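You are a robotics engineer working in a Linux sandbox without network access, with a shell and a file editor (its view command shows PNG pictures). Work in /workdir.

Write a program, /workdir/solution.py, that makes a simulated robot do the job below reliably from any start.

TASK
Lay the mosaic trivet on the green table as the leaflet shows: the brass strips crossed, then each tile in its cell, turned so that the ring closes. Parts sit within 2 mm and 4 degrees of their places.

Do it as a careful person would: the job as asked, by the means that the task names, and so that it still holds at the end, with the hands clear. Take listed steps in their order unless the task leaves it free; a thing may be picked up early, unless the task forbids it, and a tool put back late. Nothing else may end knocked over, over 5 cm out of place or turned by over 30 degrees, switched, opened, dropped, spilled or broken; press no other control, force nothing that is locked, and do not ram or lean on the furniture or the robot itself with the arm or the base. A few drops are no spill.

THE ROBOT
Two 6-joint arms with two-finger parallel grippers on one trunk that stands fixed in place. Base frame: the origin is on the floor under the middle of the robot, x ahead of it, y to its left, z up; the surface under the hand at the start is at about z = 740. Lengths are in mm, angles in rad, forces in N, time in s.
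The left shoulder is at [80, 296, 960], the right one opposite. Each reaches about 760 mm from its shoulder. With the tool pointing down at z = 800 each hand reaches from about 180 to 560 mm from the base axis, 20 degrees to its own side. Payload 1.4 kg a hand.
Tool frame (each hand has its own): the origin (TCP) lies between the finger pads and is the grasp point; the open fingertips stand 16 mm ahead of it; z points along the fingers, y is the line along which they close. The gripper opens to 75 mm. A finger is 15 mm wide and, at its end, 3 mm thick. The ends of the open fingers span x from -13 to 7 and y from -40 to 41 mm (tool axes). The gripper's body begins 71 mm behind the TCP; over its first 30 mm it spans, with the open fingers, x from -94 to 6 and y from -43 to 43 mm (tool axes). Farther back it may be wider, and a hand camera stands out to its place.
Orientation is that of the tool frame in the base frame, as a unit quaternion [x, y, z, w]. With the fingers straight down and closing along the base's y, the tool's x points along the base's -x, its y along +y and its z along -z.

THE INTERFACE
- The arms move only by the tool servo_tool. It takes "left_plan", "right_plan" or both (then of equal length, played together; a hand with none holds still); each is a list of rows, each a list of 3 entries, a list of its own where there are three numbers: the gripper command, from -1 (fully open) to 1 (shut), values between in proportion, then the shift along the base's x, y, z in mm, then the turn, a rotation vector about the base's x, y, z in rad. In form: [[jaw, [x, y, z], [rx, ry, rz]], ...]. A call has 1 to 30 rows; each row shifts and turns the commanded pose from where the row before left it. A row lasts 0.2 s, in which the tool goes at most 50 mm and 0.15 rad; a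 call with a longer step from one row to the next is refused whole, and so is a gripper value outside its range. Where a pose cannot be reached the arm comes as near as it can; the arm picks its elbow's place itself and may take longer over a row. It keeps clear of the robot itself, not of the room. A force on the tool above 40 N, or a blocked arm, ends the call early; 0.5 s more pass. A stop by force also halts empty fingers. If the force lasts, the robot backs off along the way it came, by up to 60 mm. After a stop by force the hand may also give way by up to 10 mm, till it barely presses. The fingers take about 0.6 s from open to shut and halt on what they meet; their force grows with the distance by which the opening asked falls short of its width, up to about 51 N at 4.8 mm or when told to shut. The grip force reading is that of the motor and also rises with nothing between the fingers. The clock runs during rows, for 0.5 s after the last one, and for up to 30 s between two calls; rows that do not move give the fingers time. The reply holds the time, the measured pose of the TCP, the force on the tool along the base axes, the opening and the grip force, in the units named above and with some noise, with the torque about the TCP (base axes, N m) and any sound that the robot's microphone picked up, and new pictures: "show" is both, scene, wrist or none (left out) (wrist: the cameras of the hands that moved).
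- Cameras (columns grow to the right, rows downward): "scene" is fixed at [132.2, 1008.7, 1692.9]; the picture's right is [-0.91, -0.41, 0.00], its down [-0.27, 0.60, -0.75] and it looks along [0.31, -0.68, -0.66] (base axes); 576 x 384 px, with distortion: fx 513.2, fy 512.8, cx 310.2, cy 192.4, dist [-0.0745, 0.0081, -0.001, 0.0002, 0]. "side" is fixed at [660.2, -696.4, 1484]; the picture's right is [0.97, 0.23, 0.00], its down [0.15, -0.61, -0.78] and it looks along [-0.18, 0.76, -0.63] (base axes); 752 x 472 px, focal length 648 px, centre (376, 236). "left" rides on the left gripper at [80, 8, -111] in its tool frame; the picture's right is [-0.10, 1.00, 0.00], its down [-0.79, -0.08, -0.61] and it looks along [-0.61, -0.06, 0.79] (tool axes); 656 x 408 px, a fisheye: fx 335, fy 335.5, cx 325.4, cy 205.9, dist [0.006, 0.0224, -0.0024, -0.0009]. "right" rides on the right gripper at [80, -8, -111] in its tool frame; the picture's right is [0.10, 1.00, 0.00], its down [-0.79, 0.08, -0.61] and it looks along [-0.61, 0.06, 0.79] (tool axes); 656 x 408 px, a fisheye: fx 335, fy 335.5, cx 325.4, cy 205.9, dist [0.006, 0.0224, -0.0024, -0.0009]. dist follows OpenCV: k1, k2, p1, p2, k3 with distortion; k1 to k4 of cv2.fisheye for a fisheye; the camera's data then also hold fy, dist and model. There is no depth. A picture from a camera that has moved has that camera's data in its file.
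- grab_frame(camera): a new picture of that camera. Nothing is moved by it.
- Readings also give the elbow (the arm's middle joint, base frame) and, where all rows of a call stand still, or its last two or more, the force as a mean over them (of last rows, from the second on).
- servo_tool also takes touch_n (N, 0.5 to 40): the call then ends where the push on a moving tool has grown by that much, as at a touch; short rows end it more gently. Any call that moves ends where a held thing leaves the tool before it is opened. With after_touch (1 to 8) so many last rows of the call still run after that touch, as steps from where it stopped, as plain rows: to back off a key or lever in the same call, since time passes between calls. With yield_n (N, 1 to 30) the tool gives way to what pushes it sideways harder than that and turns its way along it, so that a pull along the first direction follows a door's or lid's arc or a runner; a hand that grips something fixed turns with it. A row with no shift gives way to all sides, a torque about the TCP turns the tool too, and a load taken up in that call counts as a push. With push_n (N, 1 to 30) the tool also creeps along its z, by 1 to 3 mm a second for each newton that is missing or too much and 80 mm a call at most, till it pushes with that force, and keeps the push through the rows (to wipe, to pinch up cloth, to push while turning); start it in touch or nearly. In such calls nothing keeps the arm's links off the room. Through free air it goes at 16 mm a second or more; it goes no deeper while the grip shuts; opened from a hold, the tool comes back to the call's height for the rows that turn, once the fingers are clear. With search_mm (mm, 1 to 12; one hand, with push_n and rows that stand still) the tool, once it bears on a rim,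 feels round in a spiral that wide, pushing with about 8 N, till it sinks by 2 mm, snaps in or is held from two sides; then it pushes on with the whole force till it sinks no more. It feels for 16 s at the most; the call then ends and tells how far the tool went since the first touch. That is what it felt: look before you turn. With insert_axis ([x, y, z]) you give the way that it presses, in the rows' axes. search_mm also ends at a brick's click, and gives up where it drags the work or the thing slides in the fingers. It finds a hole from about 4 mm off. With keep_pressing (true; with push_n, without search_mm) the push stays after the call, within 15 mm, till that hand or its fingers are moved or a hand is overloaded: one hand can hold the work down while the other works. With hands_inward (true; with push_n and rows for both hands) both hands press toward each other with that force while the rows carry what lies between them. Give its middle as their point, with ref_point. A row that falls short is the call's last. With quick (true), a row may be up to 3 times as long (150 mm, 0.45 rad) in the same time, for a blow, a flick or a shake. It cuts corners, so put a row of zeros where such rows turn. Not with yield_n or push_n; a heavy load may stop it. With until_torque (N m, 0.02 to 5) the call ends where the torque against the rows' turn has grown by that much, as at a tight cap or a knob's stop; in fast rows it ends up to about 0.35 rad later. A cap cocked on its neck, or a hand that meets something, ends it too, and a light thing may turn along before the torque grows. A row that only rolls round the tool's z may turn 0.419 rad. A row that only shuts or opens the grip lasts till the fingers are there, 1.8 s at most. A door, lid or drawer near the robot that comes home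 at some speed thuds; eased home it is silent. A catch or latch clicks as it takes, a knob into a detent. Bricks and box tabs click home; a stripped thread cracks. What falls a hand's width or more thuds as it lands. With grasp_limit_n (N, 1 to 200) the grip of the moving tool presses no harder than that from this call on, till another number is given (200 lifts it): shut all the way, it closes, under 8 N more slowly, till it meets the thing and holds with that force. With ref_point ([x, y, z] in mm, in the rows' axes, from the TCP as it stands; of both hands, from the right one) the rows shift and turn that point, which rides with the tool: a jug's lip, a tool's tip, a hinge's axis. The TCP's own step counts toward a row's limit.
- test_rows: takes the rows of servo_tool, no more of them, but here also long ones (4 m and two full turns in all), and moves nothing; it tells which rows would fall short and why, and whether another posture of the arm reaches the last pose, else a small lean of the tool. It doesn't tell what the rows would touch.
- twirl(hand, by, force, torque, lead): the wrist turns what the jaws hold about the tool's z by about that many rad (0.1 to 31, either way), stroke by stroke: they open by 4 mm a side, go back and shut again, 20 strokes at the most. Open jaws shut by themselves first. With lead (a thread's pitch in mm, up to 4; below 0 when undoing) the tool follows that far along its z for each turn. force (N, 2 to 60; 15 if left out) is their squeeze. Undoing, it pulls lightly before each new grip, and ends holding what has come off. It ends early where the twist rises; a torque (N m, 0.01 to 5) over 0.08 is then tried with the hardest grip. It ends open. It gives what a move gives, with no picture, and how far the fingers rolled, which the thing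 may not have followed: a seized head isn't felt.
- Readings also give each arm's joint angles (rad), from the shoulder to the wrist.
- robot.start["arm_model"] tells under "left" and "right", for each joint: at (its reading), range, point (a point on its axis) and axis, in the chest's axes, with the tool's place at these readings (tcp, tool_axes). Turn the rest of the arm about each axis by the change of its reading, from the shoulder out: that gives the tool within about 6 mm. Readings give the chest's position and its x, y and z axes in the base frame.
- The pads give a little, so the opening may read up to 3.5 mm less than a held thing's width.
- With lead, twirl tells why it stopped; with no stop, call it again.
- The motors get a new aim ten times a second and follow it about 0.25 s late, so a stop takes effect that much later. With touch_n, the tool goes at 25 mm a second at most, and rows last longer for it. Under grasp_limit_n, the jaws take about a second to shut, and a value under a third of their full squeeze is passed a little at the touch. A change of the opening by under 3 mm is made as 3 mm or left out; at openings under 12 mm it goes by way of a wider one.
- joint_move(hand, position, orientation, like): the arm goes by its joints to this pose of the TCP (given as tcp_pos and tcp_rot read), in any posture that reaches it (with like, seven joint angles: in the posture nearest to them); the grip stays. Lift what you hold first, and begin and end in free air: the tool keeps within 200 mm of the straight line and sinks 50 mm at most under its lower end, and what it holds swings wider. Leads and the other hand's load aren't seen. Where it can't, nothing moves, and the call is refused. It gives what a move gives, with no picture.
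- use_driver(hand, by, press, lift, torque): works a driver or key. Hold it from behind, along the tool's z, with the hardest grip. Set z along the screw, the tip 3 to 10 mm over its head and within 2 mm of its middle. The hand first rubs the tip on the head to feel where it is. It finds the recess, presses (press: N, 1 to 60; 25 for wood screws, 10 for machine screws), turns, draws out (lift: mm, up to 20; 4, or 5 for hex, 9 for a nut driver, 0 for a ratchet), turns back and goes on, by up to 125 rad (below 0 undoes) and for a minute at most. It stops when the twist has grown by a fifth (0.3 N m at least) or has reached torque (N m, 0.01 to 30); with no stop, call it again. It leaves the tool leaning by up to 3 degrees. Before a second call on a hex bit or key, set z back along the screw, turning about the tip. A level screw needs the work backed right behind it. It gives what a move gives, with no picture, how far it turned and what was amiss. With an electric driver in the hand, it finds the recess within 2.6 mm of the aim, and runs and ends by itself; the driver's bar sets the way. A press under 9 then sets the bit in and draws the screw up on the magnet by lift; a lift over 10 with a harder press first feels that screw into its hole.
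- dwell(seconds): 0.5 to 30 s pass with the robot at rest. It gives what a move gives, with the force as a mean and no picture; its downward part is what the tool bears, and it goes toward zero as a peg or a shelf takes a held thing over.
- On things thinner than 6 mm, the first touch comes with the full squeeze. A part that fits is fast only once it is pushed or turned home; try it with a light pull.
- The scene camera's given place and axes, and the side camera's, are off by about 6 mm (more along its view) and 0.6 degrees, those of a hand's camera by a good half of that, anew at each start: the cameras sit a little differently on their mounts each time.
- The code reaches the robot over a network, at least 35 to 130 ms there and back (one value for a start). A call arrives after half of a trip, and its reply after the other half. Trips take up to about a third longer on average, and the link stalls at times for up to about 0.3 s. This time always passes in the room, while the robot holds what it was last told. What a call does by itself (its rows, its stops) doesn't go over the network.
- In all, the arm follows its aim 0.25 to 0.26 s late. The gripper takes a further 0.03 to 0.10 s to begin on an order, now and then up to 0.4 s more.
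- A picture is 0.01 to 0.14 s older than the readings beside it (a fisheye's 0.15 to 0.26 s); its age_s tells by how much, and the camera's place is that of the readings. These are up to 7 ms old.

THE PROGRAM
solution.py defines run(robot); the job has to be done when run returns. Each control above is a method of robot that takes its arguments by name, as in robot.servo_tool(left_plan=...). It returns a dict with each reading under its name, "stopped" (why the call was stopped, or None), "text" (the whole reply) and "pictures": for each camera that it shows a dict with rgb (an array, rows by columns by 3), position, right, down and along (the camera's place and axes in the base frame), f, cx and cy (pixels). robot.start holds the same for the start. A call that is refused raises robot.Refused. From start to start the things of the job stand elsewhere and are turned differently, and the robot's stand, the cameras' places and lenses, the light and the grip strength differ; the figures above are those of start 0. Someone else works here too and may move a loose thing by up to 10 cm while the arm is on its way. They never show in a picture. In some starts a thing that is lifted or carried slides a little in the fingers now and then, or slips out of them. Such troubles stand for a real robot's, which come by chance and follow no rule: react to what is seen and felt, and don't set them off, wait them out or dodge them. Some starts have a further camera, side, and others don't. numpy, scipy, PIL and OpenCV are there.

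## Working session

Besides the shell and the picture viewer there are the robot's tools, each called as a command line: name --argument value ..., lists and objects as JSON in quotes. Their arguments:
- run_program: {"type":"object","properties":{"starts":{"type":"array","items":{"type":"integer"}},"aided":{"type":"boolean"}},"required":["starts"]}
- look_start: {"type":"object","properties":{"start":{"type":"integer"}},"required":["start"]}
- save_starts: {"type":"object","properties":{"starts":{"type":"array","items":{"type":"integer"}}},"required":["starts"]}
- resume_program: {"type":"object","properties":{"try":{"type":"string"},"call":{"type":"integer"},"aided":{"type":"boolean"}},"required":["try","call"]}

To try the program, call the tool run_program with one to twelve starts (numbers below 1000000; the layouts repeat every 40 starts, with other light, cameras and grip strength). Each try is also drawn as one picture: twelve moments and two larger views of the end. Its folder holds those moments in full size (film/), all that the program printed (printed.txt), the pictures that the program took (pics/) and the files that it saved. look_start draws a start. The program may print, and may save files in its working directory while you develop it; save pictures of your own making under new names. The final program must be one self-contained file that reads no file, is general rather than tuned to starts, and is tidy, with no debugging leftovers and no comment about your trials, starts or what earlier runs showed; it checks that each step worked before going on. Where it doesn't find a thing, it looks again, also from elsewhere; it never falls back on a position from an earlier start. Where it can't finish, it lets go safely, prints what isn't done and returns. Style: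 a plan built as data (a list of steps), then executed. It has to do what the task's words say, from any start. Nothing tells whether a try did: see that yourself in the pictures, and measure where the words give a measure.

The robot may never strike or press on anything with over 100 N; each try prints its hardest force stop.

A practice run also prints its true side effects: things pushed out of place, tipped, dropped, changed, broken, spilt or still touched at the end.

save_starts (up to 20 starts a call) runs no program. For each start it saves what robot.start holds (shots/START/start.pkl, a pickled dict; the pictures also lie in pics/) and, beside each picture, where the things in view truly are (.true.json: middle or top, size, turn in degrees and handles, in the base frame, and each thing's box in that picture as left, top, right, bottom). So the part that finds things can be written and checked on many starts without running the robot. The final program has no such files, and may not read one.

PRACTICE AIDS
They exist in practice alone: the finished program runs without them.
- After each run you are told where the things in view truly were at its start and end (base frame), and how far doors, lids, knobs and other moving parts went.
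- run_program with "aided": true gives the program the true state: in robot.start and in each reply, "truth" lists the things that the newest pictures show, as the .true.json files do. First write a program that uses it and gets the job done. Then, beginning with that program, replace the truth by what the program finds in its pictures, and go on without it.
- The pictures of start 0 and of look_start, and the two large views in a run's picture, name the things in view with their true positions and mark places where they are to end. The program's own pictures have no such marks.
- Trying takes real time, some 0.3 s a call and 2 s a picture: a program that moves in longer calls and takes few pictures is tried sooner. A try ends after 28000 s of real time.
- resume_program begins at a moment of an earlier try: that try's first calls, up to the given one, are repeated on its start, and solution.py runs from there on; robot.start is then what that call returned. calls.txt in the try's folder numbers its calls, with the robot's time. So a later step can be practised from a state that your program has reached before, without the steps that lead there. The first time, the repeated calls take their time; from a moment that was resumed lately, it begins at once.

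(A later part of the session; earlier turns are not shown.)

```bash
cd /workdir; cat src/p1_model.py src/p2_vision.py
```

```text
"""Lay the mosaic trivet: cross the brass strips in the frame, then set the nine tiles.

The hand cameras do all the seeing. Models of the frame, the parts and the fingers are
fitted to the edges in their pictures, and the frame doubles as the target on which the
arms are calibrated. Lengths are in mm and angles in rad unless a name says otherwise.
"""
from collections import namedtuple
from itertools import islice, product

import cv2
import numpy as np
from scipy import ndimage
from scipy.linalg import block_diag
from scipy.spatial.transform import Rotation

# ---------------------------------------------------------------------------- the job

# Places are given in the frame's axes: origin in the middle of the cork, x to the handle.
PITCH = 54.0
CORK_HEIGHT = 12.0
WALL_HEIGHT = 10.0
WALL_INNER, WALL_OUTER = 80.0, 89.0
HANDLE_MIDDLE, HANDLE_RADIUS = 118.0, 20.0
TILE_HALF = np.array([25.0, 25.0, 6.5])
STRIP_HALF = np.array([83.5, 1.5, 5.0])
STONE = 49.0 / 13

# The white stones of each pattern; the top row lies toward the tile's x, the left toward its y.
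PATTERNS = {
    "centre": ("....#####....", ".#..#####..#.", "..#.#####.#..", "...#######...",
               "#############", "#############", "#############", "#############",
               "#############", "...#######...", "..#.#####.#..", ".#..#####..#.",
               "....#####...."),
    "edge": (".............", ".............", ".............", "..#########..",
             "#############", "#############", "##.........##", ".............",
             "......#......", "......#......", "......#......", ".....###.....",
             ".....###....."),
    "corner": (".............", ".............", ".............", ".............",
               ".............", "##...........", "###..........", "####.........",
               ".####........", "..####.......", "...####......", "....####.....",
               ".....###....."),
}
CELLS = {"centre": (0, 0), "edge": (1, 0), "corner": (1, -1)}

# Each tile's pattern, the quarter turns that take it to its cell, and its colour.
TILES = {
    "black": ("centre", 0, (48, 48, 52)),
    "orange": ("edge", 0, (215, 115, 45)),
    "red": ("edge", 1, (185, 55, 50)),
    "purple": ("edge", 2, (110, 65, 145)),
    "teal": ("edge", 3, (50, 150, 150)),
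    "green": ("corner", 0, (75, 150, 65)),
    "blue": ("corner", 1, (70, 100, 175)),
    "yellow": ("corner", 2, (215, 180, 55)),
    "brown": ("corner", 3, (112, 72, 52)),
}
TABLE_COLOUR = np.array([140.0, 165.0, 135.0])

# ---------------------------------------------------------------------------- poses

AHEAD, LEFT, UP = np.eye(3)


def turn(vector):
    return cv2.Rodrigues(np.asarray(vector, float))[0]


def turn_vector(matrix):
    return Rotation.from_matrix(matrix).as_rotvec()


def pose(place=(0, 0, 0), axes=np.eye(3)):
    result = np.eye(4)
    result[:3, :3], result[:3, 3] = axes, place
    return result


def spin(angle, axis=UP):
    return pose(axes=turn(np.multiply(axis, angle)))


def inverse(frame):
    return pose(-frame[:3, :3].T @ frame[:3, 3], frame[:3, :3].T)


def apply(frame, points):
    return np.asarray(points, float) @ frame[:3, :3].T + frame[:3, 3]


def stepped(frame, step):
    """The pose after a shift and a turn in its own axes."""
    return frame @ pose(step[:3], turn(step[3:]))


def step_between(first, second):
    relative = inverse(first) @ second
    return np.r_[relative[:3, 3], turn_vector(relative[:3, :3])]


def world_step(first, second):
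    """The shift and the turn, in the base's axes, from one pose to another."""
    return np.r_[second[:3, 3] - first[:3, 3], turn_vector(second[:3, :3] @ first[:3, :3].T)]


def heading(frame):
    return np.arctan2(frame[1, 0], frame[0, 0])


def uppermost(frame):
    """The quarter turns about a pose's x that make its z point most nearly up."""
    return spin(np.pi / 2 * round(np.arctan2(-frame[2, 1], frame[2, 2]) / (np.pi / 2)), AHEAD)


def levelled(frame):
    return pose(frame[:3, 3]) @ spin(heading(frame)) @ inverse(uppermost(frame))


def unit(vectors):
    return vectors / np.maximum(np.linalg.norm(vectors, axis=-1, keepdims=True), 1e-9)


def squared_up(axes):
    left, _, right = np.linalg.svd(np.asarray(axes, float))
    return left @ right


def spread(shift, tilt, yaw, height=None):
    """Covariance of a pose in its own axes, from standard deviations in mm and degrees."""
    turns = np.radians([tilt, tilt, yaw])
    return np.diag(np.r_[shift, shift, shift if height is None else height, turns] ** 2)


def in_axes(covariance, axes):
    """A pose's covariance, rewritten for other axes (the columns of the given matrix)."""
    both = np.kron(np.eye(2), axes)
    return both.T @ covariance @ both


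# ---------------------------------------------------------------------------- outlines

# Points on edges, each with the edge's direction, a direction to the side that the named
# look belongs to, and a weight.
Edges = namedtuple("Edges", "points along inward looks weights")


def edge_line(start, end, inward, look, count, weight=1.0):
    start, end = np.asarray(start, float), np.asarray(end, float)
    share = (np.arange(count)[:, None] + 0.5) / count
    return Edges(start + (end - start) * share, np.tile(unit(end - start), (count, 1)),
                 np.tile(inward, (count, 1)), np.full(count, look), np.full(count, weight))


def joined(edge_sets):
    return Edges(*(np.concatenate(field) for field in zip(*edge_sets)))


def chosen(edges, keep):
    return Edges(*(field[keep] for field in edges))


def carried(edges, frame):
    axes = frame[:3, :3].T
    return edges._replace(points=apply(frame, edges.points), along=edges.along @ axes,
                          inward=edges.inward @ axes)


def box_outline(half, eye, look, counts, chamfer, weights=(1, 1, 1)):
    """The silhouette, seen from eye, of a box whose top edges are chamfered."""
    lines = []
    axes = np.eye(3)
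    for axis, first, second in product(range(3), (-1, 1), (-1, 1)):
        faces = [axes[(axis + 1) % 3] * first, axes[(axis + 2) % 3] * second]
        middle = (faces[0] + faces[1]) * half
        facing = [face @ (eye - middle) for face in faces]
        if (facing[0] > 0) == (facing[1] > 0):
            continue
        seen, hidden = faces if facing[0] > 0 else faces[::-1]
        if middle[2] > 0:
            middle = middle - chamfer * (seen if sum(facing) > 0 else hidden)
        reach = axes[axis] * (half[axis] - 0.7)
        lines.append(edge_line(middle - reach, middle + reach, -hidden, look, counts[axis],
                               weights[axis]))
    return joined(lines)


def stones(pattern):
    return np.array([[stone == "#" for stone in row] for row in PATTERNS[pattern]])


def pattern_edges(pattern):
    """The borders between white and coloured stones."""
    white = stones(pattern)
    lines = []
    for (row, column), (down, right) in product(np.argwhere(white), ((0, 1), (1, 0), (0, -1), (-1, 0))):
        if 0 <= row + down < 13 and 0 <= column + right < 13 and not white[row + down, column + right]:
            middle = np.array([(6 - row - down / 2) * STONE, (6 - column - right / 2) * STONE, TILE_HALF[2]])
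            reach = np.array([right, -down, 0]) * STONE / 2
            lines.append(edge_line(middle - reach, middle + reach, (down, right, 0), "white", 1))
    return joined(lines)


PATTERN_EDGES = {pattern: pattern_edges(pattern) for pattern in PATTERNS}


def hidden_by(boxes, eye, points):
    """Which points lie behind any of the boxes (pose, half size), as seen from eye."""
    hidden = np.zeros(len(points), bool)
    for frame, half in boxes:
        local = inverse(frame)
        start = apply(local, eye)
        way = apply(local, points) - start + 1e-9
        low, high = (-half - start) / way, (half - start) / way
        enter, leave = np.minimum(low, high).max(1), np.maximum(low, high).min(1)
        hidden |= (enter < leave) & (leave > 0) & (enter < 1 - 1.0 / np.linalg.norm(way, axis=1))
    return hidden


class Tile:
    half = TILE_HALF

    def __init__(self, colour):
        self.name = f"{colour} tile"
        self.colour = colour
        self.pattern, quarters, _ = TILES[colour]
        cell = np.multiply(CELLS[self.pattern], PITCH)
        self.home = spin(quarters * np.pi / 2) @ pose((*cell, TILE_HALF[2]))
        self.pose = None
        self.seat = None

    def edges(self, eye):
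        look = "dark" if self.colour == "black" else self.colour
        outline = box_outline(self.half, eye, look, (12, 12, 3), 0.6)
        return joined([outline, PATTERN_EDGES[self.pattern]]) if eye[2] > self.half[2] else outline


class Strip:
    """A brass strip. Its x runs along it and its z points to the notched side."""
    half = STRIP_HALF
    name = "brass strip"

    def __init__(self, where):
        self.pose = where
        self.seat = None
        self.inspected = False

    @property
    def flat(self):
        return abs(self.pose[2, 1]) > abs(self.pose[2, 2])

    def edges(self, eye):
        return box_outline(self.half, eye, "glinting brass", (36, 2, 3), 0.8, (1, 3, 2))


class Frame:
    """The trivet's frame, with whatever has been seated in it."""
    wall_half = np.array([(WALL_OUTER - WALL_INNER) / 2, WALL_OUTER, WALL_HEIGHT / 2])
    walls = [spin(quarter * np.pi / 2) @ pose(((WALL_OUTER + WALL_INNER) / 2, 0, WALL_HEIGHT / 2))
             for quarter in range(4)]

    def __init__(self):
        self.pose = None
        self.parts = []

    def take_in(self, part, seat):
        part.seat = seat
        self.parts.append(part)

    def boxes(self):
        return ([(wall, self.wall_half) for wall in self.walls]
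                + [(part.seat, part.half) for part in self.parts])

    def edges(self, eye):
        found = []
        for wall in self.walls:
            edges = box_outline(self.wall_half, apply(inverse(wall), eye), "dark", (0, 44, 0), 0.9)
            outer, sideways = edges.points[:, 0] > 0, np.abs(edges.points[:, 1])
            at_handle = (wall is self.walls[0]) & (sideways < HANDLE_RADIUS)
            keep = np.where(outer, (edges.points[:, 2] > 0) & ~at_handle,
                            (sideways < WALL_INNER - 3) & (np.abs(sideways - PITCH / 2) > 4))
            edges = edges._replace(looks=np.where(outer, "dark", "grey"))
            found.append(carried(chosen(edges, keep), wall))
        found += [carried(PATTERN_EDGES[part.pattern], part.seat)
                  for part in self.parts if isinstance(part, Tile)]
        edges = joined(found)
        cores = [(wall, self.wall_half - 0.95) for wall in self.walls]
        return chosen(edges, ~hidden_by(cores + self.boxes()[4:], eye, edges.points))


class Fingers:
    """The two fingers in the tool's axes. Corners are given for a finger whose pad is at y = 0."""
    tip_inner, tip_outer, tip_far = (6.3, 0, 16), (6.3, 2.6, 16), (-5.3, 0, 16)
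    waist, shoulder, heel = (6.3, 7.45, -11.3), (6.4, 23.7, -50.6), (-54.8, 1.8, -39.5)

    def __init__(self, width):
        self.width = width

    def mirrored(self, points):
        one = np.asarray(points, float) + (0, self.width / 2, 0)
        return one, one * (1, -1, 1)

    def edges(self, eye):
        one = joined([edge_line((6.3, 0.9, 15.8), (6.3, 1.9, 15.8), -UP, "dark", 1, 3.0),
                      edge_line(self.tip_outer, self.waist, (0, -1, 0), "dark", 12),
                      chosen(edge_line(self.waist, self.shoulder, (0, -1, 0), "dark", 16), slice(1, 13)),
                      chosen(edge_line(self.tip_far, self.heel, (0, 1, 0), "dark", 24), slice(1, 20))])
        one = carried(one, pose((0, self.width / 2, 0)))
        return joined([one, carried(one, np.diag([1.0, -1.0, 1.0, 1.0]))])

    def hulls(self):
        """Convex pieces that together cover the fingers and the gripper's body."""
        tip = [self.tip_inner, self.tip_outer, self.tip_far, self.waist, (6.3, 0, -11), (-30, 0, -11)]
        root = [self.waist, (6.3, 0, -11), (-30, 0, -11), self.shoulder, (7, 26, -62), (7, 0, -62),
                (-75, 0, -62)]
        body = list(product((-94, 8), np.linspace(-60, 60, 9), (-100, -59)))
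        return [*self.mirrored(tip), *self.mirrored(root), np.array(body)]


# ---------------------------------------------------------------------------- pictures

def sample(image, pixels):
    """Bilinear values of an image at an array of pixel positions."""
    flat = pixels.reshape(-1, pixels.shape[-2], 2).astype(np.float32)
    values = cv2.remap(image, flat, None, cv2.INTER_LINEAR, borderMode=cv2.BORDER_CONSTANT)
    return values.reshape(pixels.shape[:-1] + image.shape[2:])


def chroma(colours):
    logs = np.log(np.asarray(colours, np.float32) + 15)
    return logs - logs.mean(-1, keepdims=True)


class View:
    """A picture from a hand's fisheye camera, with the camera's pose and its colours evened out."""

    def __init__(self, picture, eye):
        self.eye = eye
        self.focal = np.array([picture["f"], picture["fy"]])
        self.centre = np.array([picture["cx"], picture["cy"]])
        self.lens = np.r_[np.asarray(picture["dist"], float)[::-1], 1.0]
        rgb = np.asarray(picture["rgb"], np.float32)
        self.rgb = rgb * (TABLE_COLOUR / self.table_colour(rgb)).astype(np.float32)
        self.clear = np.zeros(rgb.shape[:2], np.float32)
        self.clear[2:-2, 2:-2] = 1
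        self.glare = cv2.erode((rgb.min(2) > 235).astype(np.float32), np.ones((5, 5)))
        self.cache = {}

    @staticmethod
    def table_colour(rgb):
        pixels = rgb[::4, ::4].reshape(-1, 3)
        red, green, blue = pixels.T
        table = ((green > 1.03 * red) & (green < 1.35 * red) & (green > 1.05 * blue)
                 & (green < 1.5 * blue) & (green > 75) & (green < 235))
        return np.median(pixels[table], 0) if table.sum() > 150 else TABLE_COLOUR

    def pixels(self, local):
        """Where points given in the camera's axes appear."""
        radius = np.hypot(local[..., 0], local[..., 1]) + 1e-9
        angle = np.minimum(np.arctan2(radius, local[..., 2]), 1.5)
        scale = angle * np.polyval(self.lens, angle * angle) / radius
        return local[..., :2] * scale[..., None] * self.focal + self.centre

    def project(self, points):
        return self.pixels(apply(inverse(self.eye), points))

    def mask_hand(self, mount, width):
        covered = np.zeros(self.clear.shape, np.uint8)
        for hull in Fingers(width).hulls():
            between = (hull[:, None] + hull[None]).reshape(-1, 3) / 2
            corners = np.round(self.pixels(apply(inverse(mount), between))).astype(np.int32)
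            cv2.fillConvexPoly(covered, cv2.convexHull(corners), 1)
        self.clear[cv2.dilate(covered, np.ones((7, 7), np.uint8)) > 0] = 0

    def look(self, name, blur=0.0):
        """An image that is higher where the picture has the named look, in units of a clear step."""
        if (name, blur) not in self.cache:
            self.cache[name, blur] = (cv2.GaussianBlur(self.look(name), (0, 0), blur) if blur
                                      else self.sharp_look(name).astype(np.float32))
        return self.cache[name, blur]

    def sharp_look(self, name):
        if name == "dark":
            return -np.log(self.rgb.max(2) + 25) / 0.35
        if name == "white":
            return np.log(self.rgb.min(2) + 25) / 0.35
        if name == "grey":
            return -np.ptp(self.rgb, axis=2) / 20
        if name == "brass":
            red, green, blue = np.moveaxis(chroma(self.rgb), 2, 0)
            return (np.minimum(red, green) - blue) / 0.25
        if name == "glinting brass":
            glints = cv2.morphologyEx(np.log(self.rgb.mean(2) + 25), cv2.MORPH_TOPHAT, np.ones((7, 7)))
            return self.look("brass") + np.clip(glints - 0.05, 0, 0.4) / 0.14
        return -np.linalg.norm(chroma(self.rgb) - chroma(TILES[name][2]), axis=2) / 0.2

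    def steps(self, looks, pixels, normals, blur):
        """How much more the inner side of each edge point has its look than the outer, from -1 to 1."""
        reach = normals * (0.7 + blur)
        result = np.zeros(pixels.shape[:-1])
        for name in np.unique(looks):
            mine = looks == name
            image, at = self.look(name, blur), pixels[..., mine, :]
            result[..., mine] = sample(image, at + reach[mine]) - sample(image, at - reach[mine])
        return np.tanh(result) * (sample(self.clear, pixels + reach) * sample(self.clear, pixels - reach) > 0.99)


# ---------------------------------------------------------------------------- fitting

# A fitted pose, what the picture tells about it (an inverse covariance), the share of the
# visible outline that was met by edges, and the share of the outline that was visible.
Fit = namedtuple("Fit", "pose information support visible")
Outline = namedtuple("Outline", "edges pixels normals slopes")


def outline(view, body, where, boxes):
    """The body's edges as they would appear, with each point's motion across its edge."""
    local = inverse(view.eye) @ where
    edges = body.edges(inverse(local)[:3, 3])
    edges = chosen(edges, ~hidden_by(boxes, view.eye[:3, 3], apply(where, edges.points)))
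    pixels = view.pixels(apply(local, edges.points))
    motion = np.stack([view.pixels(apply(local, edges.points + 0.1 * axis)) - pixels
                       for axis in np.eye(3)], 2) / 0.1
    normals = unit(np.einsum("nij,nj->ni", motion, edges.along))[:, ::-1] * (1, -1)
    across = np.einsum("ni,nij->nj", normals, motion)
    side = np.where((across * edges.inward).sum(1) < 0, -1.0, 1.0)[:, None]
    across *= side
    return Outline(edges, pixels, normals * side, np.c_[across, np.cross(edges.points, across)])


def search(view, body, where, covariance, boxes, random):
    """The pose near the given one whose outline best parts the looks, found from coarse to fine."""
    edges, pixels, normals, slopes = outline(view, body, where, boxes)
    size = np.array(view.clear.shape[::-1])
    near = np.flatnonzero((np.abs(pixels - size / 2) < size / 2 + 30).all(1))
    if len(near) < 6:
        return where
    near = near[::1 + len(near) // 160]
    edges, normals, slopes = chosen(edges, near), normals[near], slopes[near]
    metric = slopes.T @ slopes / len(near)
    wander = np.sqrt(np.trace(metric @ covariance))
    blurs = [blur for blur in (4.0, 2.0, 1.0) if blur < wander / 2] or [1.0]
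    prior = np.linalg.inv(covariance)
    local = inverse(view.eye) @ where
    steps = random.normal(size=(int(np.clip(80 * wander, 200, 1200)), 6)) @ np.linalg.cholesky(covariance).T
    steps[0] = 0
    for blur, stride in product(blurs, (1.0, 0.5)):
        turns = local[:3, :3] @ Rotation.from_rotvec(steps[:, 3:]).as_matrix()
        points = edges.points @ turns.transpose(0, 2, 1) + apply(local, steps[:, :3])[:, None]
        score = view.steps(edges.looks, view.pixels(points), normals, blur) @ edges.weights
        score = score / edges.weights.sum() - 0.004 * np.einsum("ki,ij,kj->k", steps, prior, steps)
        best = steps[np.argsort(-score)[:10]]
        scatter = np.linalg.cholesky(np.linalg.inv(4 * prior + metric / (0.6 * blur * stride) ** 2))
        steps = np.vstack([best, np.repeat(best, 20, 0) + random.normal(size=(200, 6)) @ scatter.T])
    return stepped(where, best[0])


def nearest_edges(view, shape, reach):
    """For each outline point: how far inward the picture's edge lies, and whether there is one."""
    offsets = np.arange(-reach - 2.5, reach + 2.6, 0.5)
    line = shape.pixels[:, None] + offsets[:, None] * shape.normals[:, None]
    along = shape.normals[:, None, ::-1] * (1, -1)
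    profile = np.mean([sample(view.rgb, line + side * along) for side in (-1, 0, 1)], 0)
    slope = ndimage.gaussian_filter1d(profile, 1.3, axis=1, order=1)
    strength = np.sqrt(slope ** 2 @ (0.3, 0.5, 0.2))[:, 4:-4]
    offsets, line = offsets[5:-5], line[:, 5:-5]
    before, peak, after = strength[:, :-2], strength[:, 1:-1], strength[:, 2:]
    agrees = view.steps(shape.edges.looks, line.swapaxes(0, 1), shape.normals, 0.5).T
    merit = ((peak >= before) & (peak > after) & (peak > 1.5) & (agrees > 0.05)) * (
        np.sqrt(peak) * (0.3 + agrees) * np.exp(-0.5 * (offsets / reach) ** 2))
    at = np.arange(len(merit)), merit.argmax(1)
    bend = np.minimum(before[at] - 2 * peak[at] + after[at], -1e-6)
    return offsets[at[1]] + np.clip(0.25 * (before[at] - after[at]) / bend, -0.5, 0.5), merit[at] > 0


def refined(view, body, where, expected, covariance, boxes):
    """The fit that the nearest edges lead to from the given pose."""
    prior = np.linalg.inv(covariance)
    for reach in (3.0, 2.0, 1.5, 1.5):
        shape = outline(view, body, where, boxes)
        visible = (sample(view.clear, shape.pixels[None])[0] > 0.99) if len(shape.pixels) else np.zeros(0)
        if visible.sum() < 6:
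            return Fit(expected, np.zeros((6, 6)), 0.0, 0.0)
        offsets, found = nearest_edges(view, shape, reach)
        # Blur widens whatever is bright, so each look gets an unknown common offset.
        widening = shape.edges.looks[:, None] == np.unique(shape.edges.looks)
        slopes = np.c_[shape.slopes, widening]
        weights = shape.edges.weights * found / 0.3 ** 2 / max(1.0, found.sum() / 40)
        stiffness = np.eye(slopes.shape[1]) / 0.3 ** 2
        stiffness[:6, :6] = prior
        pull = np.r_[prior @ step_between(where, expected), np.zeros(widening.shape[1])]
        errors = offsets
        for _ in range(4):
            weighted = slopes.T * weights / (1 + (errors / (0.35 * reach)) ** 2)
            normal = weighted @ slopes + stiffness
            step = np.linalg.solve(normal, weighted @ offsets + pull)
            errors = offsets - slopes @ step
        where = stepped(where, step[:6])
    information = np.linalg.inv(np.linalg.inv(normal)[:6, :6]) - prior
    whole = len(body.edges(apply(inverse(where), view.eye[:3, 3])).points)
    met = found & (np.abs(errors) < 0.8)
    counted = visible & (met | (sample(view.glare, shape.pixels[None])[0] < 0.5))
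    groups = counted & (np.abs(shape.edges.along[:, :2].T) > 0.7)
    overall = met[counted].sum() / max(counted.sum(), 1)
    weakest = min([overall] + [met[group].mean() for group in groups if group.sum() >= 12])
    return Fit(where, information, (overall + weakest) / 2, counted.sum() / whole)


def fit(view, body, expected, covariance, boxes=()):
    """Fit a body's pose to a picture, given where it is expected and how surely."""
    best = Fit(expected, np.zeros((6, 6)), 0.0, 0.0)
    for seed in range(3):
        where = search(view, body, expected, covariance, boxes, np.random.default_rng(seed))
        seen = refined(view, body, where, expected, covariance, boxes)
        best = max(best, seen, key=lambda other: other.support * other.visible ** 0.3)
        if not 0.35 < best.support < 0.93:
            break
    dbg_fit(view, body, expected, covariance, boxes, best)  #D
    return best
```

```bash
cd /workdir; cat src/p3_arm.py src/p4_world.py
```

```text
# ---------------------------------------------------------------------------- arms

HANDS = ("left", "right")
TURNING_JOINTS = [0, 1, 3, 4, 5, 6]
ELBOW = 2
DOWN = pose(axes=np.diag([-1.0, 1.0, -1.0]))
FINGERTIP = np.array([6.3, 0.0, 16.0])
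OPEN = 75.0


def hand_pose(place, yaw, lean):
    """The tool at a place, heading along yaw with its fingers leaning forward (degrees)."""
    return pose(place) @ spin(np.radians(yaw)) @ spin(np.radians(lean), (0, -1, 0)) @ DOWN


class Arm:
    """An arm's geometry, its calibration and its last readings."""

    def __init__(self, start, hand):
        self.hand = hand
        self.side = 1 if hand == "left" else -1
        model = start["arm_model"][hand]
        chest = pose(start["chest position"], squared_up(np.transpose(start["chest axes"])))
        self.rest = np.array(model["at"])[TURNING_JOINTS]
        self.limits = np.array(model["range"])[TURNING_JOINTS].T
        self.limits[0, ELBOW] = 0.4
        self.pivots = apply(chest, np.array(model["point"])[TURNING_JOINTS])
        self.axes = unit(np.array(model["axis"])[TURNING_JOINTS] @ chest[:3, :3].T)
        self.rest_tool = chest @ pose(model["tcp"], squared_up(np.transpose(model["tool_axes"])))
        self.errors = np.zeros(9)
        self.correction = np.eye(4)
        self.read(start)
        self.aim = self.joints
        self.sag = np.zeros(6)
        self.settlings = 0
        self.adrift = False
        self.jaw = -1.0
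        picture = start["pictures"][hand]
        axes = squared_up(np.transpose([picture["right"], picture["down"], picture["along"]]))
        self.mount = inverse(self.reading) @ pose(picture["position"], axes)
        self.held = None
        self.grip = None

    def read(self, reply):
        self.joints = np.array(reply[f"{self.hand}_joint angles"])[TURNING_JOINTS]
        self.reading = pose(reply[f"{self.hand}_tcp_pos"],
                            Rotation.from_quat(reply[f"{self.hand}_tcp_rot"]).as_matrix())
        self.width = reply[f"{self.hand}_width"]
        # The tool's place is read more finely than the joints are.
        tool, jacobian = self.forward(self.joints)
        weighted = jacobian.T / np.repeat([0.12, 0.0007], 3) ** 2
        self.joints += np.linalg.solve(weighted @ jacobian + np.eye(6) / 0.0006 ** 2,
                                       weighted @ world_step(tool, self.reading))

    def forward(self, joints):
        """The tool's pose at these joint angles, and how each joint shifts and turns it."""
        link = np.eye(4)
        pivots, axes = np.empty((2, 6, 3))
        for index, angle in enumerate(joints - self.rest):
            pivots[index], axes[index] = apply(link, self.pivots[index]), link[:3, :3] @ self.axes[index]
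            swing = turn(self.axes[index] * angle)
            link = link @ pose(self.pivots[index] - swing @ self.pivots[index], swing)
        tool = link @ self.rest_tool
        return tool, np.vstack([np.cross(axes, tool[:3, 3] - pivots).T, axes.T])

    def calibrated(self, joints):
        """The same for joints that read so, given the errors of their zeros and of the arm's foot."""
        tool, jacobian = self.forward(joints + self.errors[:6])
        return pose(self.errors[6:]) @ tool, jacobian

    def tool_at(self, joints):
        return self.calibrated(joints)[0]

    @property
    def tool(self):
        return self.correction @ self.tool_at(self.joints)

    def solve(self, target, seed=None):
        """Joint readings that put the tool at the target, and by how much they miss it."""
        if seed is None:
            offset = target[:3, 3] - 167 * target[:3, 2] - self.pivots[0]
            seed = np.array([self.axes[0, 2] * np.arctan2(offset[1], offset[0]), 0.7, 1.5, 0.7, 1.57, 0.0])
        joints, scale = np.clip(seed, *self.limits), np.array([1, 1, 1, 200, 200, 200.0])
        for _ in range(30):
            tool, jacobian = self.calibrated(joints)
            error, jacobian = world_step(tool, target) * scale, jacobian * scale[:, None]
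            free = np.ones(6, bool)
            for _ in range(2):
                usable = jacobian * free
                step = np.linalg.solve(usable.T @ usable + 30 * np.eye(6), usable.T @ error)
                free &= np.where(step < 0, joints > self.limits[0], joints < self.limits[1])
            moved = np.clip(joints + step * min(1, 0.5 / (np.abs(step).max() + 1e-9)), *self.limits)
            joints, change = moved, np.abs(moved - joints).max()
            if change < 1e-4:
                break
        return joints, np.linalg.norm(error)

    def joints_for(self, target):
        return self.solve(inverse(self.correction) @ target, self.joints)[0]

    def rows_through(self, aims, stride):
        """Rows that take the command through these joint angles, at most stride mm at a time."""
        rows = []
        for aim in aims:
            step = world_step(self.forward(self.aim)[0], self.forward(aim)[0])
            count = int(max(np.linalg.norm(step[:3]) / stride, np.linalg.norm(step[3:]) / 0.14)) + 1
            rows += [[self.jaw, (step[:3] / count).tolist(), (step[3:] / count).tolist()]] * count
            self.aim = aim
        return rows

    def view(self, picture, joints):
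        view = View(picture, self.tool_at(joints) @ self.mount)
        view.mask_hand(self.mount, self.width)
        return view

    def find_mount(self, pictures):
        """Correct the camera's place on the hand by where the fingers show in its pictures."""
        fits = [fit(View(picture, self.mount), Fingers(self.width), np.eye(4), spread(3.5, 0.3, 0.3))
                for picture in pictures]
        step = np.median([step_between(np.eye(4), seen.pose) for seen in fits], 0)
        self.mount = inverse(stepped(np.eye(4), step)) @ self.mount

# ---------------------------------------------------------------------------- finding things

ZERO_SPREAD = np.array([0.015, 0.03, 0.04, 0.06, 0.025, 0.045])
PLAY_SPREAD = np.array([0.005, 0.003, 0.004, 0.004, 0.005, 0.007])


class Grid:
    """A lattice over the table, for pictures redrawn as if seen from straight above."""

    def __init__(self, step, low=(130, -620), high=(880, 560)):
        self.step, self.low = step, np.array(low, float)
        self.places = np.stack(np.meshgrid(*(np.arange(a, b, step) for a, b in zip(low, high)),
                                           indexing="ij"), 2)

    def points(self, height):
        return np.dstack([self.places, np.full(self.places.shape[:2], height)])

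    def index(self, points):
        cells = np.round((points[..., :2] - self.low) / self.step).astype(int)
        return tuple(np.clip(cells[..., axis], 0, self.places.shape[axis] - 1) for axis in range(2))

    def stencil(self, radius, angle):
        """Coordinates, in axes turned by the angle, of the lattice points round a centre."""
        span = np.arange(-round(radius / self.step), round(radius / self.step) + 1) * self.step
        x, y = np.meshgrid(span, span, indexing="ij")
        return x * np.cos(angle) + y * np.sin(angle), y * np.cos(angle) - x * np.sin(angle)

    def peaks(self, scores, angles, least, apart):
        """Local maxima over place and angle as (score, x, y, angle), best first."""
        best = np.max(scores, 0)
        tops = (best > least) & (best == ndimage.maximum_filter(best, round(2 * apart / self.step) + 1))
        return sorted(((best[i, j], *self.places[i, j], angles[np.argmax([s[i, j] for s in scores])])
                       for i, j in np.argwhere(tops)), reverse=True)


def correlate(image, kernel):
    return cv2.filter2D(image, -1, kernel.astype(np.float32), borderType=cv2.BORDER_CONSTANT)


def frame_candidates(view, table):
    """Places where the picture shows a dark square ring of the frame's size."""
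    grid, angles = Grid(4), np.radians(np.arange(-45, 45, 5))
    pixels = view.project(grid.points(table + CORK_HEIGHT + WALL_HEIGHT - 2))
    clear = sample(view.clear, pixels)
    dark = sample((view.rgb.max(2) < 0.55 * TABLE_COLOUR[1]).astype(np.float32), pixels) * clear
    dark = cv2.GaussianBlur(dark, (0, 0), 0.8)
    scores = []
    for angle in angles:
        radius = np.max(np.abs(grid.stencil(148, angle)), 0)
        ring, beside = np.abs(radius - 84) < 5, np.abs(np.abs(radius - 84) - 17) < 4
        scores.append(correlate(dark, ring / ring.sum() - beside / beside.sum()))
    return grid.peaks(scores, angles, 0.25, 40)[:2]


def quarter_toward(square, other):
    """The whole quarter turns that bring a square's heading nearest to another's."""
    return spin(np.pi / 2 * round((heading(other) - heading(square)) / (np.pi / 2)))


def handle_evidence(view, frame):
    """How much each of the frame's four sides seems to carry the ring handle."""
    around = np.linspace(-2, 2, 16)
    circle = np.c_[np.cos(around), np.sin(around), np.zeros(16)]
    evidence = []
    for quarter in range(4):
        middle = frame @ spin(quarter * np.pi / 2) @ pose((HANDLE_MIDDLE, 0, WALL_HEIGHT - 2))
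        pixels = view.project(apply(middle, [circle * (HANDLE_RADIUS + more) for more in (-4, 12)]))
        ring, outside = sample(view.look("dark"), pixels)
        clear = sample(view.clear, pixels).min(0) > 0.99
        evidence.append((np.tanh(ring - outside) * clear).sum())
    return np.array(evidence)


def tile_candidates(view, table, grid, patterns=PATTERNS):
    """Places where a tile's pattern shows, as (score, pattern, pose)."""
    pixels = view.project(grid.points(table + 2 * TILE_HALF[2]))
    clear = sample(view.clear, pixels)
    light = np.minimum(sample(cv2.GaussianBlur(view.rgb.min(2), (0, 0), 0.8), pixels), 220) * clear
    scores, angles = {pattern: [] for pattern in patterns}, {pattern: [] for pattern in patterns}
    for angle in np.radians(np.arange(0, 90, 15)):
        x, y = grid.stencil(35, angle)
        inside = np.maximum(np.abs(x), np.abs(y)) < 24
        mean, square, seen = (correlate(image, inside / inside.sum()) for image in (light, light ** 2, clear))
        scale = (seen > 0.9) / np.sqrt((np.maximum(square - mean ** 2, 0) + 150) * inside.sum())
        for pattern in patterns:
            white = cv2.GaussianBlur(np.kron(stones(pattern), np.ones((4, 4))), (0, 0), 1.5)
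            kernel = ndimage.map_coordinates(white, 25.5 - 4 * np.array([x, y]) / STONE, order=1, mode="nearest")
            kernel = (kernel - kernel[inside].mean()) * inside
            for quarter in range(1 if pattern == "centre" else 4):
                scores[pattern].append(correlate(light, np.rot90(kernel, quarter) / np.linalg.norm(kernel)) * scale)
                angles[pattern].append(angle + quarter * np.pi / 2)
    found = [(score, pattern, pose((x, y, table + TILE_HALF[2])) @ spin(angle)) for pattern in patterns
             for score, x, y, angle in grid.peaks(scores[pattern], angles[pattern], 0.66, 14)]
    return sorted(found, key=lambda candidate: -candidate[0])


def tile_colour(view, pattern, where):
    """The tile with this pattern whose colour is nearest to what shows there, and how far off that is."""
    plain = ndimage.binary_erosion(~stones(pattern), border_value=pattern == "centre")
    points = np.array([((6 - row) * STONE, (6 - column) * STONE, TILE_HALF[2])
                       for row, column in np.argwhere(plain)])
    seen = np.median(sample(view.rgb, view.project(apply(where, points))[None])[0], 0)
    distances = {}
    for name, (its_pattern, _, colour) in TILES.items():
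        if its_pattern == pattern:
            # Light scales a colour, and sheen adds white to it.
            mix = np.c_[colour, np.full(3, 100.0)]
            amounts = np.linalg.solve(mix.T @ mix + np.diag([600, 400]), mix.T @ seen + (600, 0))
            distances[name] = np.sqrt(np.sum((mix @ amounts - seen) ** 2) + 600 * (amounts[0] - 1) ** 2
                                      + 400 * min(amounts[1], 0) ** 2 * 9)
    name = min(distances, key=distances.get)
    return name, distances[name]


def strip_candidates(views, table, grid):
    """Places where the pictures show a brass line of a strip's length, as (score, pose)."""
    points = grid.points(table + 9)
    total, weight = np.zeros((2, *points.shape[:2]), np.float32)
    for view in views:
        pixels, way = view.project(points), view.eye[:3, 3] - points
        share = sample(view.clear, pixels) * (200 * way[..., 2] / (way ** 2).sum(2)) ** 4
        total += share * np.clip(sample(view.look("brass"), pixels) - 0.6, 0, 1.5)
        weight += share
    brass = total / (weight + 1e-4)
    angles = np.radians(np.arange(-90, 90, 3))
    scores = []
    for angle in angles:
        x, y = grid.stencil(96, angle)
        line = np.clip(4 - np.abs(y), 0, 2) * (np.abs(x) < 82)
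        ends = (np.abs(y) < 4) * (np.abs(np.abs(x) - 90) < 4)
        flanks = [(np.abs(side * y - 13) < 3) * (np.abs(x) < 82) for side in (-1, 1)]
        middle = correlate(brass, line / line.sum() - 0.1 * ends / ends.sum())
        scores.append(middle - np.maximum(*(correlate(brass, flank / flank.sum()) for flank in flanks)))
    found = []
    for score, x, y, angle in grid.peaks(scores, angles, 0.2, 10):
        where = pose((x, y, table + 9)) @ spin(angle)
        line = apply(where, np.outer(np.linspace(-80, 80, 17), (1, 0, 0)))
        shared = [(np.abs(apply(inverse(other), line)[:, :2]) < (88, 9)).all(1).sum() for _, other in found]
        if max(shared, default=0) < 6:
            found.append((score, where))
    return found


def strip_fit(view, seed, table, boxes, flat):
    """The best fit near the seed of a strip that lies flat or stands on edge, on the table or on something."""
    way, lying = seed[:3, 3] - view.eye[:3, 3], spin(flat * np.pi / 2, AHEAD)
    best = Fit(seed, None, 0.0, 0.0)
    for height, slope in ((1.5, 2), (14, 5), (23.5, 2)) if flat else ((5, 2), (13, 2), (13, 6)):
        where = pose(seed[:3, 3] + way / way[2] * (table + height - seed[2, 3])) @ spin(heading(seed)) @ lying
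        doubt = np.diag(np.r_[12, 5, 2.5, np.radians([2, slope, 2.5])] ** 2)
        seen = fit(view, Strip(where), where, in_axes(doubt, lying[:3, :3]), boxes)
        best = max(best, seen, key=lambda other: other.support)
        if not 0.25 < best.support < 0.9 and height > 10:
            break
    return best


def telling(view, seed):
    """How well a picture shows a strip, and whether it lies flat or stands."""
    line = apply(seed, np.outer(np.linspace(-80, 80, 17), AHEAD))
    eye = apply(inverse(seed), view.eye[:3, 3])
    aside, above = np.abs(unit(eye[1:]))
    return sample(view.clear, view.project(line)[None]).mean() ** 2 * (0.4 + abs(above - aside)) / (eye @ eye)


def notch_evidence(view, where):
    """Above zero if the strip's notches show toward its z, below zero if they show opposite."""
    face = np.sign(apply(inverse(where), view.eye[:3, 3])[1]) * STRIP_HALF[1]
    along = np.arange(-54, 54, 0.5)
    strengths = []
    for side in (1, -1):
        points = np.stack(np.broadcast_arrays(along, face, side * np.array([[2.0], [3.0], [4.0]])), 2)
        colours = sample(view.rgb, view.project(apply(where, points))).mean(0)
        odd = np.linalg.norm(colours - ndimage.median_filter(colours, (41, 1), mode="nearest"), axis=1)
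        both = np.sqrt(np.prod(ndimage.uniform_filter1d(odd, 6).reshape(2, -1), 0))
        strengths.append(both[np.abs(along[:len(both)] + PITCH / 2) < 3].max() + 4)
    return np.log(strengths[0] / strengths[1])


class Clutter:
    """Whatever else is on the table. Dark patches count as flat, all others as tall."""
    flat, tall = 12.0, 100.0

    def __init__(self):
        self.grid = Grid(6)
        self.bare = np.zeros(self.grid.places.shape[:2], bool)
        self.darkness = np.zeros(self.bare.shape)
        self.to_covered = self.to_tall = self.to_edge = np.full(self.bare.shape, np.inf)

    def note(self, view, table):
        soft = cv2.GaussianBlur(view.rgb, (0, 0), 1.2)
        red, green, blue = np.moveaxis(soft, 2, 0)
        rough = np.linalg.norm(cv2.morphologyEx(np.log(soft + 30), cv2.MORPH_GRADIENT, np.ones((3, 3))), axis=2)
        bare = ((green > red) & (green < 1.4 * red) & (green > blue) & (green < 1.5 * blue)
                & (green > 50) & (rough < 0.075) & (view.clear > 0))
        labels, _ = ndimage.label(ndimage.binary_opening(bare, iterations=3))
        bare = (labels > 0) & (np.bincount(labels.ravel()) > 1500)[labels]
        dark = (soft.max(2) < 115) & (np.ptp(soft, axis=2) < 0.4 * soft.max(2)) & (red < 1.2 * blue)
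        layers = np.dstack([bare, view.clear * (dark - 0.4)]).astype(np.float32)
        bare, darkness = np.moveaxis(sample(layers, view.project(self.grid.points(table))), 2, 0)
        self.bare |= bare > 0.99
        self.darkness += darkness

    def redraw(self, known):
        """Leave out the known things (pose, half size) and work out the distances to the rest."""
        for where, half in known:
            local = apply(inverse(where), self.grid.points(where[2, 3]))
            self.bare |= (np.abs(local) < half + 7).all(2)
        labels, _ = ndimage.label(self.bare)
        top = np.argwhere(labels == np.argmax(np.bincount(labels[self.bare])))
        beyond = cv2.fillConvexPoly(np.ones(labels.shape, np.uint8), cv2.convexHull(top[:, ::-1].astype(np.int32)), 0)
        covered = ndimage.binary_opening(~self.bare, iterations=2)
        tall = ndimage.binary_opening(covered & (self.darkness <= 0), iterations=2)
        tall &= self.grid.places[..., 0] > 210
        self.to_covered, self.to_tall, self.to_edge = (
            self.grid.step * (ndimage.distance_transform_edt(~area) - ndimage.distance_transform_edt(area))
            for area in (covered, tall, beyond > 0))

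    def gaps(self, points, table):
        """How far each point is from the flat things and from the tall ones."""
        cells, heights = self.grid.index(points), points[..., 2] - table
        return (np.maximum(self.to_covered[cells], heights - self.flat),
                np.maximum(self.to_tall[cells] - 10, heights - self.tall))


class World:
    """What is known of the table, the frame and the parts, and the arms' calibration."""

    def __init__(self, start):
        self.arms = {hand: Arm(start, hand) for hand in HANDS}
        self.table = 740.0
        self.frame = Frame()
        self.tiles = {colour: Tile(colour) for colour in TILES}
        self.strips = []
        self.clutter = Clutter()
        self.covariance = self.first_covariance()

    def first_covariance(self):
        """Doubt about each arm's errors and the frame's pose. Mid-table, a tool's place reads nearly true."""
        blocks = []
        for arm in self.arms.values():
            jacobian = arm.calibrated(arm.solve(hand_pose((450, 260 * arm.side, 860), 0, 0))[0])[1]
            causes = np.diag(np.r_[ZERO_SPREAD, 7, 7, 6])
            causes[6:, :6] = -jacobian[:3] * ZERO_SPREAD
            blocks.append(causes @ causes.T)
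        return block_diag(*blocks, spread(40, 0.1, 10, height=2))

    def loose_parts(self):
        held = [arm.held for arm in self.arms.values()]
        return [part for part in [*self.tiles.values(), *self.strips]
                if part.pose is not None and part not in self.frame.parts and part not in held]

    def boxes(self, without=None):
        """Everything known that can hide something else or be in its way."""
        return ([(self.frame.pose @ where, half) for where, half in self.frame.boxes()]
                + [(part.pose, part.half) for part in self.loose_parts() if part is not without])

    def redraw_clutter(self):
        handle = self.frame.pose @ pose((HANDLE_MIDDLE - 10, 0, 0))
        self.clutter.redraw([(self.frame.pose, np.full(3, WALL_OUTER)), (handle, np.array([30, 20, 20]))]
                            + self.boxes())

    def frame_sensitivity(self, arm, joints):
        """How the frame's apparent pose depends on the filter's state, and its scatter from joint play."""
        tool, jacobian = arm.calibrated(joints)
        lever, axes = self.frame.pose[:3, 3] - tool[:3, 3], self.frame.pose[:3, :3]
        by_joints = -np.vstack([axes.T @ (jacobian[:3] + np.cross(jacobian[3:].T, lever).T),
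                                axes.T @ jacobian[3:]])
        by_arm = np.c_[by_joints, np.vstack([-axes.T, np.zeros((3, 3))])]
        sensitivity = np.hstack([by_arm * (hand == arm.hand) for hand in HANDS] + [np.eye(6)])
        return sensitivity, by_joints * PLAY_SPREAD ** 2 @ by_joints.T + spread(0.5, 0.1, 0.1)

    def calibrate(self, arm, joints, view, seen):
        """Take in a fit of the frame: refine the joint offsets and the frame's pose, and place the camera."""
        sensitivity, scatter = self.frame_sensitivity(arm, joints)
        expected = sensitivity @ self.covariance @ sensitivity.T + scatter
        weight = seen.information @ np.linalg.inv(expected @ seen.information + np.eye(6))
        gain = self.covariance @ sensitivity.T @ weight
        surprise = step_between(self.frame.pose, seen.pose)
        dbg("    frame sup %.2f vis %.2f chi %.1f" % (seen.support, seen.visible, surprise @ weight @ surprise))  #D
        if surprise @ weight @ surprise > 25:
            return False
        change = gain @ surprise
        self.covariance = self.covariance - gain @ sensitivity @ self.covariance
        self.covariance = (self.covariance + self.covariance.T) / 2
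        for index, hand in enumerate(HANDS):
            self.arms[hand].errors = self.arms[hand].errors + change[9 * index:9 * index + 9]
        apparent = stepped(self.frame.pose, expected @ weight @ surprise)
        self.frame.pose = stepped(self.frame.pose, change[18:])
        self.table = self.frame.pose[2, 3] - CORK_HEIGHT
        view.eye = self.frame.pose @ inverse(apparent) @ view.eye
        return True

    def sight_frame(self, arm, joints, view, boxes=(), doubt=0.0, least=(0.55, 0.12)):
        """Fit the frame where it is expected and calibrate on it. Tells whether it was there."""
        sensitivity, scatter = self.frame_sensitivity(arm, joints)
        expected = sensitivity @ self.covariance @ sensitivity.T + 2 * scatter + doubt
        seen = fit(view, self.frame, self.frame.pose, expected, boxes)
        show(view, self.frame, seen, boxes, "frame")  #D
        if seen.support < least[0] or seen.visible < least[1]:
            return False
        self.covariance[18:, 18:] += doubt
        return self.calibrate(arm, joints, view, seen)

    def frame_fits(self, shots):
        """Each arm's best fit of the frame, wherever that is, in its pictures (arm, joints, view)."""
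        body, fits = Frame(), []
        for shot in shots:
            view = shot[2]
            for _, x, y, angle in frame_candidates(view, self.table)[:2]:
                where = pose((x, y, self.table + CORK_HEIGHT)) @ spin(angle)
                seen = fit(view, body, where, spread(7, 4, 3, 14))
                distance = np.linalg.norm((view.eye - seen.pose)[:3, 3])
                if seen.support > 0.65 and seen.visible > 0.25:
                    fits.append((seen.support ** 3 * seen.visible ** 0.3 / distance ** 0.5, seen, shot))
                    break
        best = {}
        for _, seen, shot in sorted(fits, key=lambda entry: -entry[0]):
            best.setdefault(shot[0], (inverse(shot[2].eye) @ seen.pose, seen, shot))
        return list(best.values())

    def find_frame(self, shots):
        """Find the frame and its handle, and calibrate the arms on it. Tells whether it was found."""
        fits = self.frame_fits(shots)
        if not fits:
            return False
        first, known = fits[0][1].pose, self.frame.pose is not None
        first = first @ quarter_toward(first, self.frame.pose if known else first)
        self.frame.pose = pose((*first[:2, 3], self.table + CORK_HEIGHT)) @ spin(heading(first))
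        for _ in range(1 if known else 2):
            fresh = self.first_covariance()
            self.covariance = block_diag(self.covariance[:18, :18], fresh[18:, 18:]) if known else fresh
            for local, seen, (arm, joints, view) in fits:
                view.eye = arm.tool_at(joints) @ arm.mount
                quarter = quarter_toward(view.eye @ local, self.frame.pose)
                self.calibrate(arm, joints, view, Fit(
                    view.eye @ local @ quarter, in_axes(seen.information, quarter[:3, :3]), 1, 1))
        placed = {}
        for arm, joints, view in sorted(shots, key=lambda shot: np.linalg.norm((shot[2].eye - first)[:3, 3])):
            view.eye = arm.tool_at(joints) @ arm.mount
            if self.sight_frame(arm, joints, view, least=(0.7, 0.25)):
                placed[view] = inverse(self.frame.pose) @ view.eye
        for arm, joints, view in shots:
            view.eye = self.frame.pose @ placed[view] if view in placed else arm.tool_at(joints) @ arm.mount
        evidence = sum((handle_evidence(view, self.frame.pose) for view in placed), np.zeros(4))
        quarter = spin(np.argmax(evidence) * np.pi / 2)
        self.frame.pose = self.frame.pose @ quarter
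        axes = block_diag(np.eye(18), quarter[:3, :3], quarter[:3, :3])
        self.covariance = axes.T @ self.covariance @ axes
        dbg("frame", len(placed), self.frame.pose[:3, 3], np.degrees(heading(self.frame.pose)), evidence)  #D
        return evidence.max() > 5

    def find_tiles(self, views, height):
        """Look all over the pictures for the tiles whose place isn't known, lying so high over the table."""
        wanted, best = {colour: tile for colour, tile in self.tiles.items() if tile.pose is None}, {}
        patterns = {tile.pattern for tile in wanted.values()}
        doubt = spread(3, 6, 5, 5) if height else spread(2.5, 1, 5, 3)
        for view in views if wanted else ():
            eye, taken = view.eye[:3, 3], []
            grid = Grid(2.5, eye[:2] - 260, eye[:2] + 340)
            for _, pattern, where in tile_candidates(view, self.table + height, grid, patterns)[:14]:
                colour, mismatch = tile_colour(view, pattern, where)
                if colour not in wanted or mismatch > 35 or any(
                        np.linalg.norm(other - where[:3, 3]) < 40 for other in taken):
                    continue
                seen = fit(view, wanted[colour], where, doubt, self.boxes())
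                merit = seen.support * seen.visible / np.sqrt(np.linalg.norm(seen.pose[:3, 3] - eye))
                if seen.support > 0.58 and merit > best.get(colour, (0, None))[0]:
                    best[colour] = merit, seen.pose
                if seen.support > 0.58:
                    taken.append(seen.pose[:3, 3])
        for colour, (_, where) in best.items():
            wanted[colour].pose = where

    def find_strips(self, views):
        """Look for the strips that aren't seated yet."""
        found = []
        for score, seed in strip_candidates(views, self.table, Grid(2, (150, -600), (820, 500)))[:14]:
            line = apply(seed, np.outer(np.linspace(-85, 85, 18), AHEAD))
            cells = self.clutter.grid.index(line)
            seated = any(np.abs(apply(inverse(self.frame.pose @ part.seat), line)[:, 1]).max() < 14
                         for part in self.frame.parts if isinstance(part, Strip))
            if seated or np.median(self.clutter.to_edge[cells]) < 20:
                continue
            shown = sorted(views, key=lambda view: -telling(view, seed))[:2]
            ways = [[strip_fit(view, seed, self.table, self.boxes(), flat) for view in shown] for flat in (False, True)]
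            seen = max(max(ways, key=lambda fits: sum(seen.support for seen in fits)),
                       key=lambda seen: seen.support * seen.visible ** 0.3)
            merit = score * seen.support ** 3 * (0.3 + np.mean(self.clutter.to_tall[cells] > 6))
            dbg("  strip?", "%.2f %.2f %.2f" % (merit, score, seen.support), seen.pose[:3, 3], [[round(100 * f.support) for f in w] for w in ways])  #D
            if seen.support > 0.7 and merit > 0.15:
                found.append((merit, seen.pose))
        missing = 4 - sum(isinstance(part, Strip) for part in self.frame.parts)
        self.strips = [Strip(where) for _, where in sorted(found, key=lambda pair: -pair[0])[:missing]]

    def find_parts(self, views):
        """Find every part that isn't seated, and map the rest of what is on the table."""
        self.strips = []
        for tile in self.tiles.values():
            if tile not in self.frame.parts:
                tile.pose = None
        for height in (0, CORK_HEIGHT, CORK_HEIGHT + WALL_HEIGHT):
            self.find_tiles(views, height)
        self.clutter = Clutter()
        for view in views:
            self.clutter.note(view, self.table)
        self.redraw_clutter()
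        self.find_strips(views)
```

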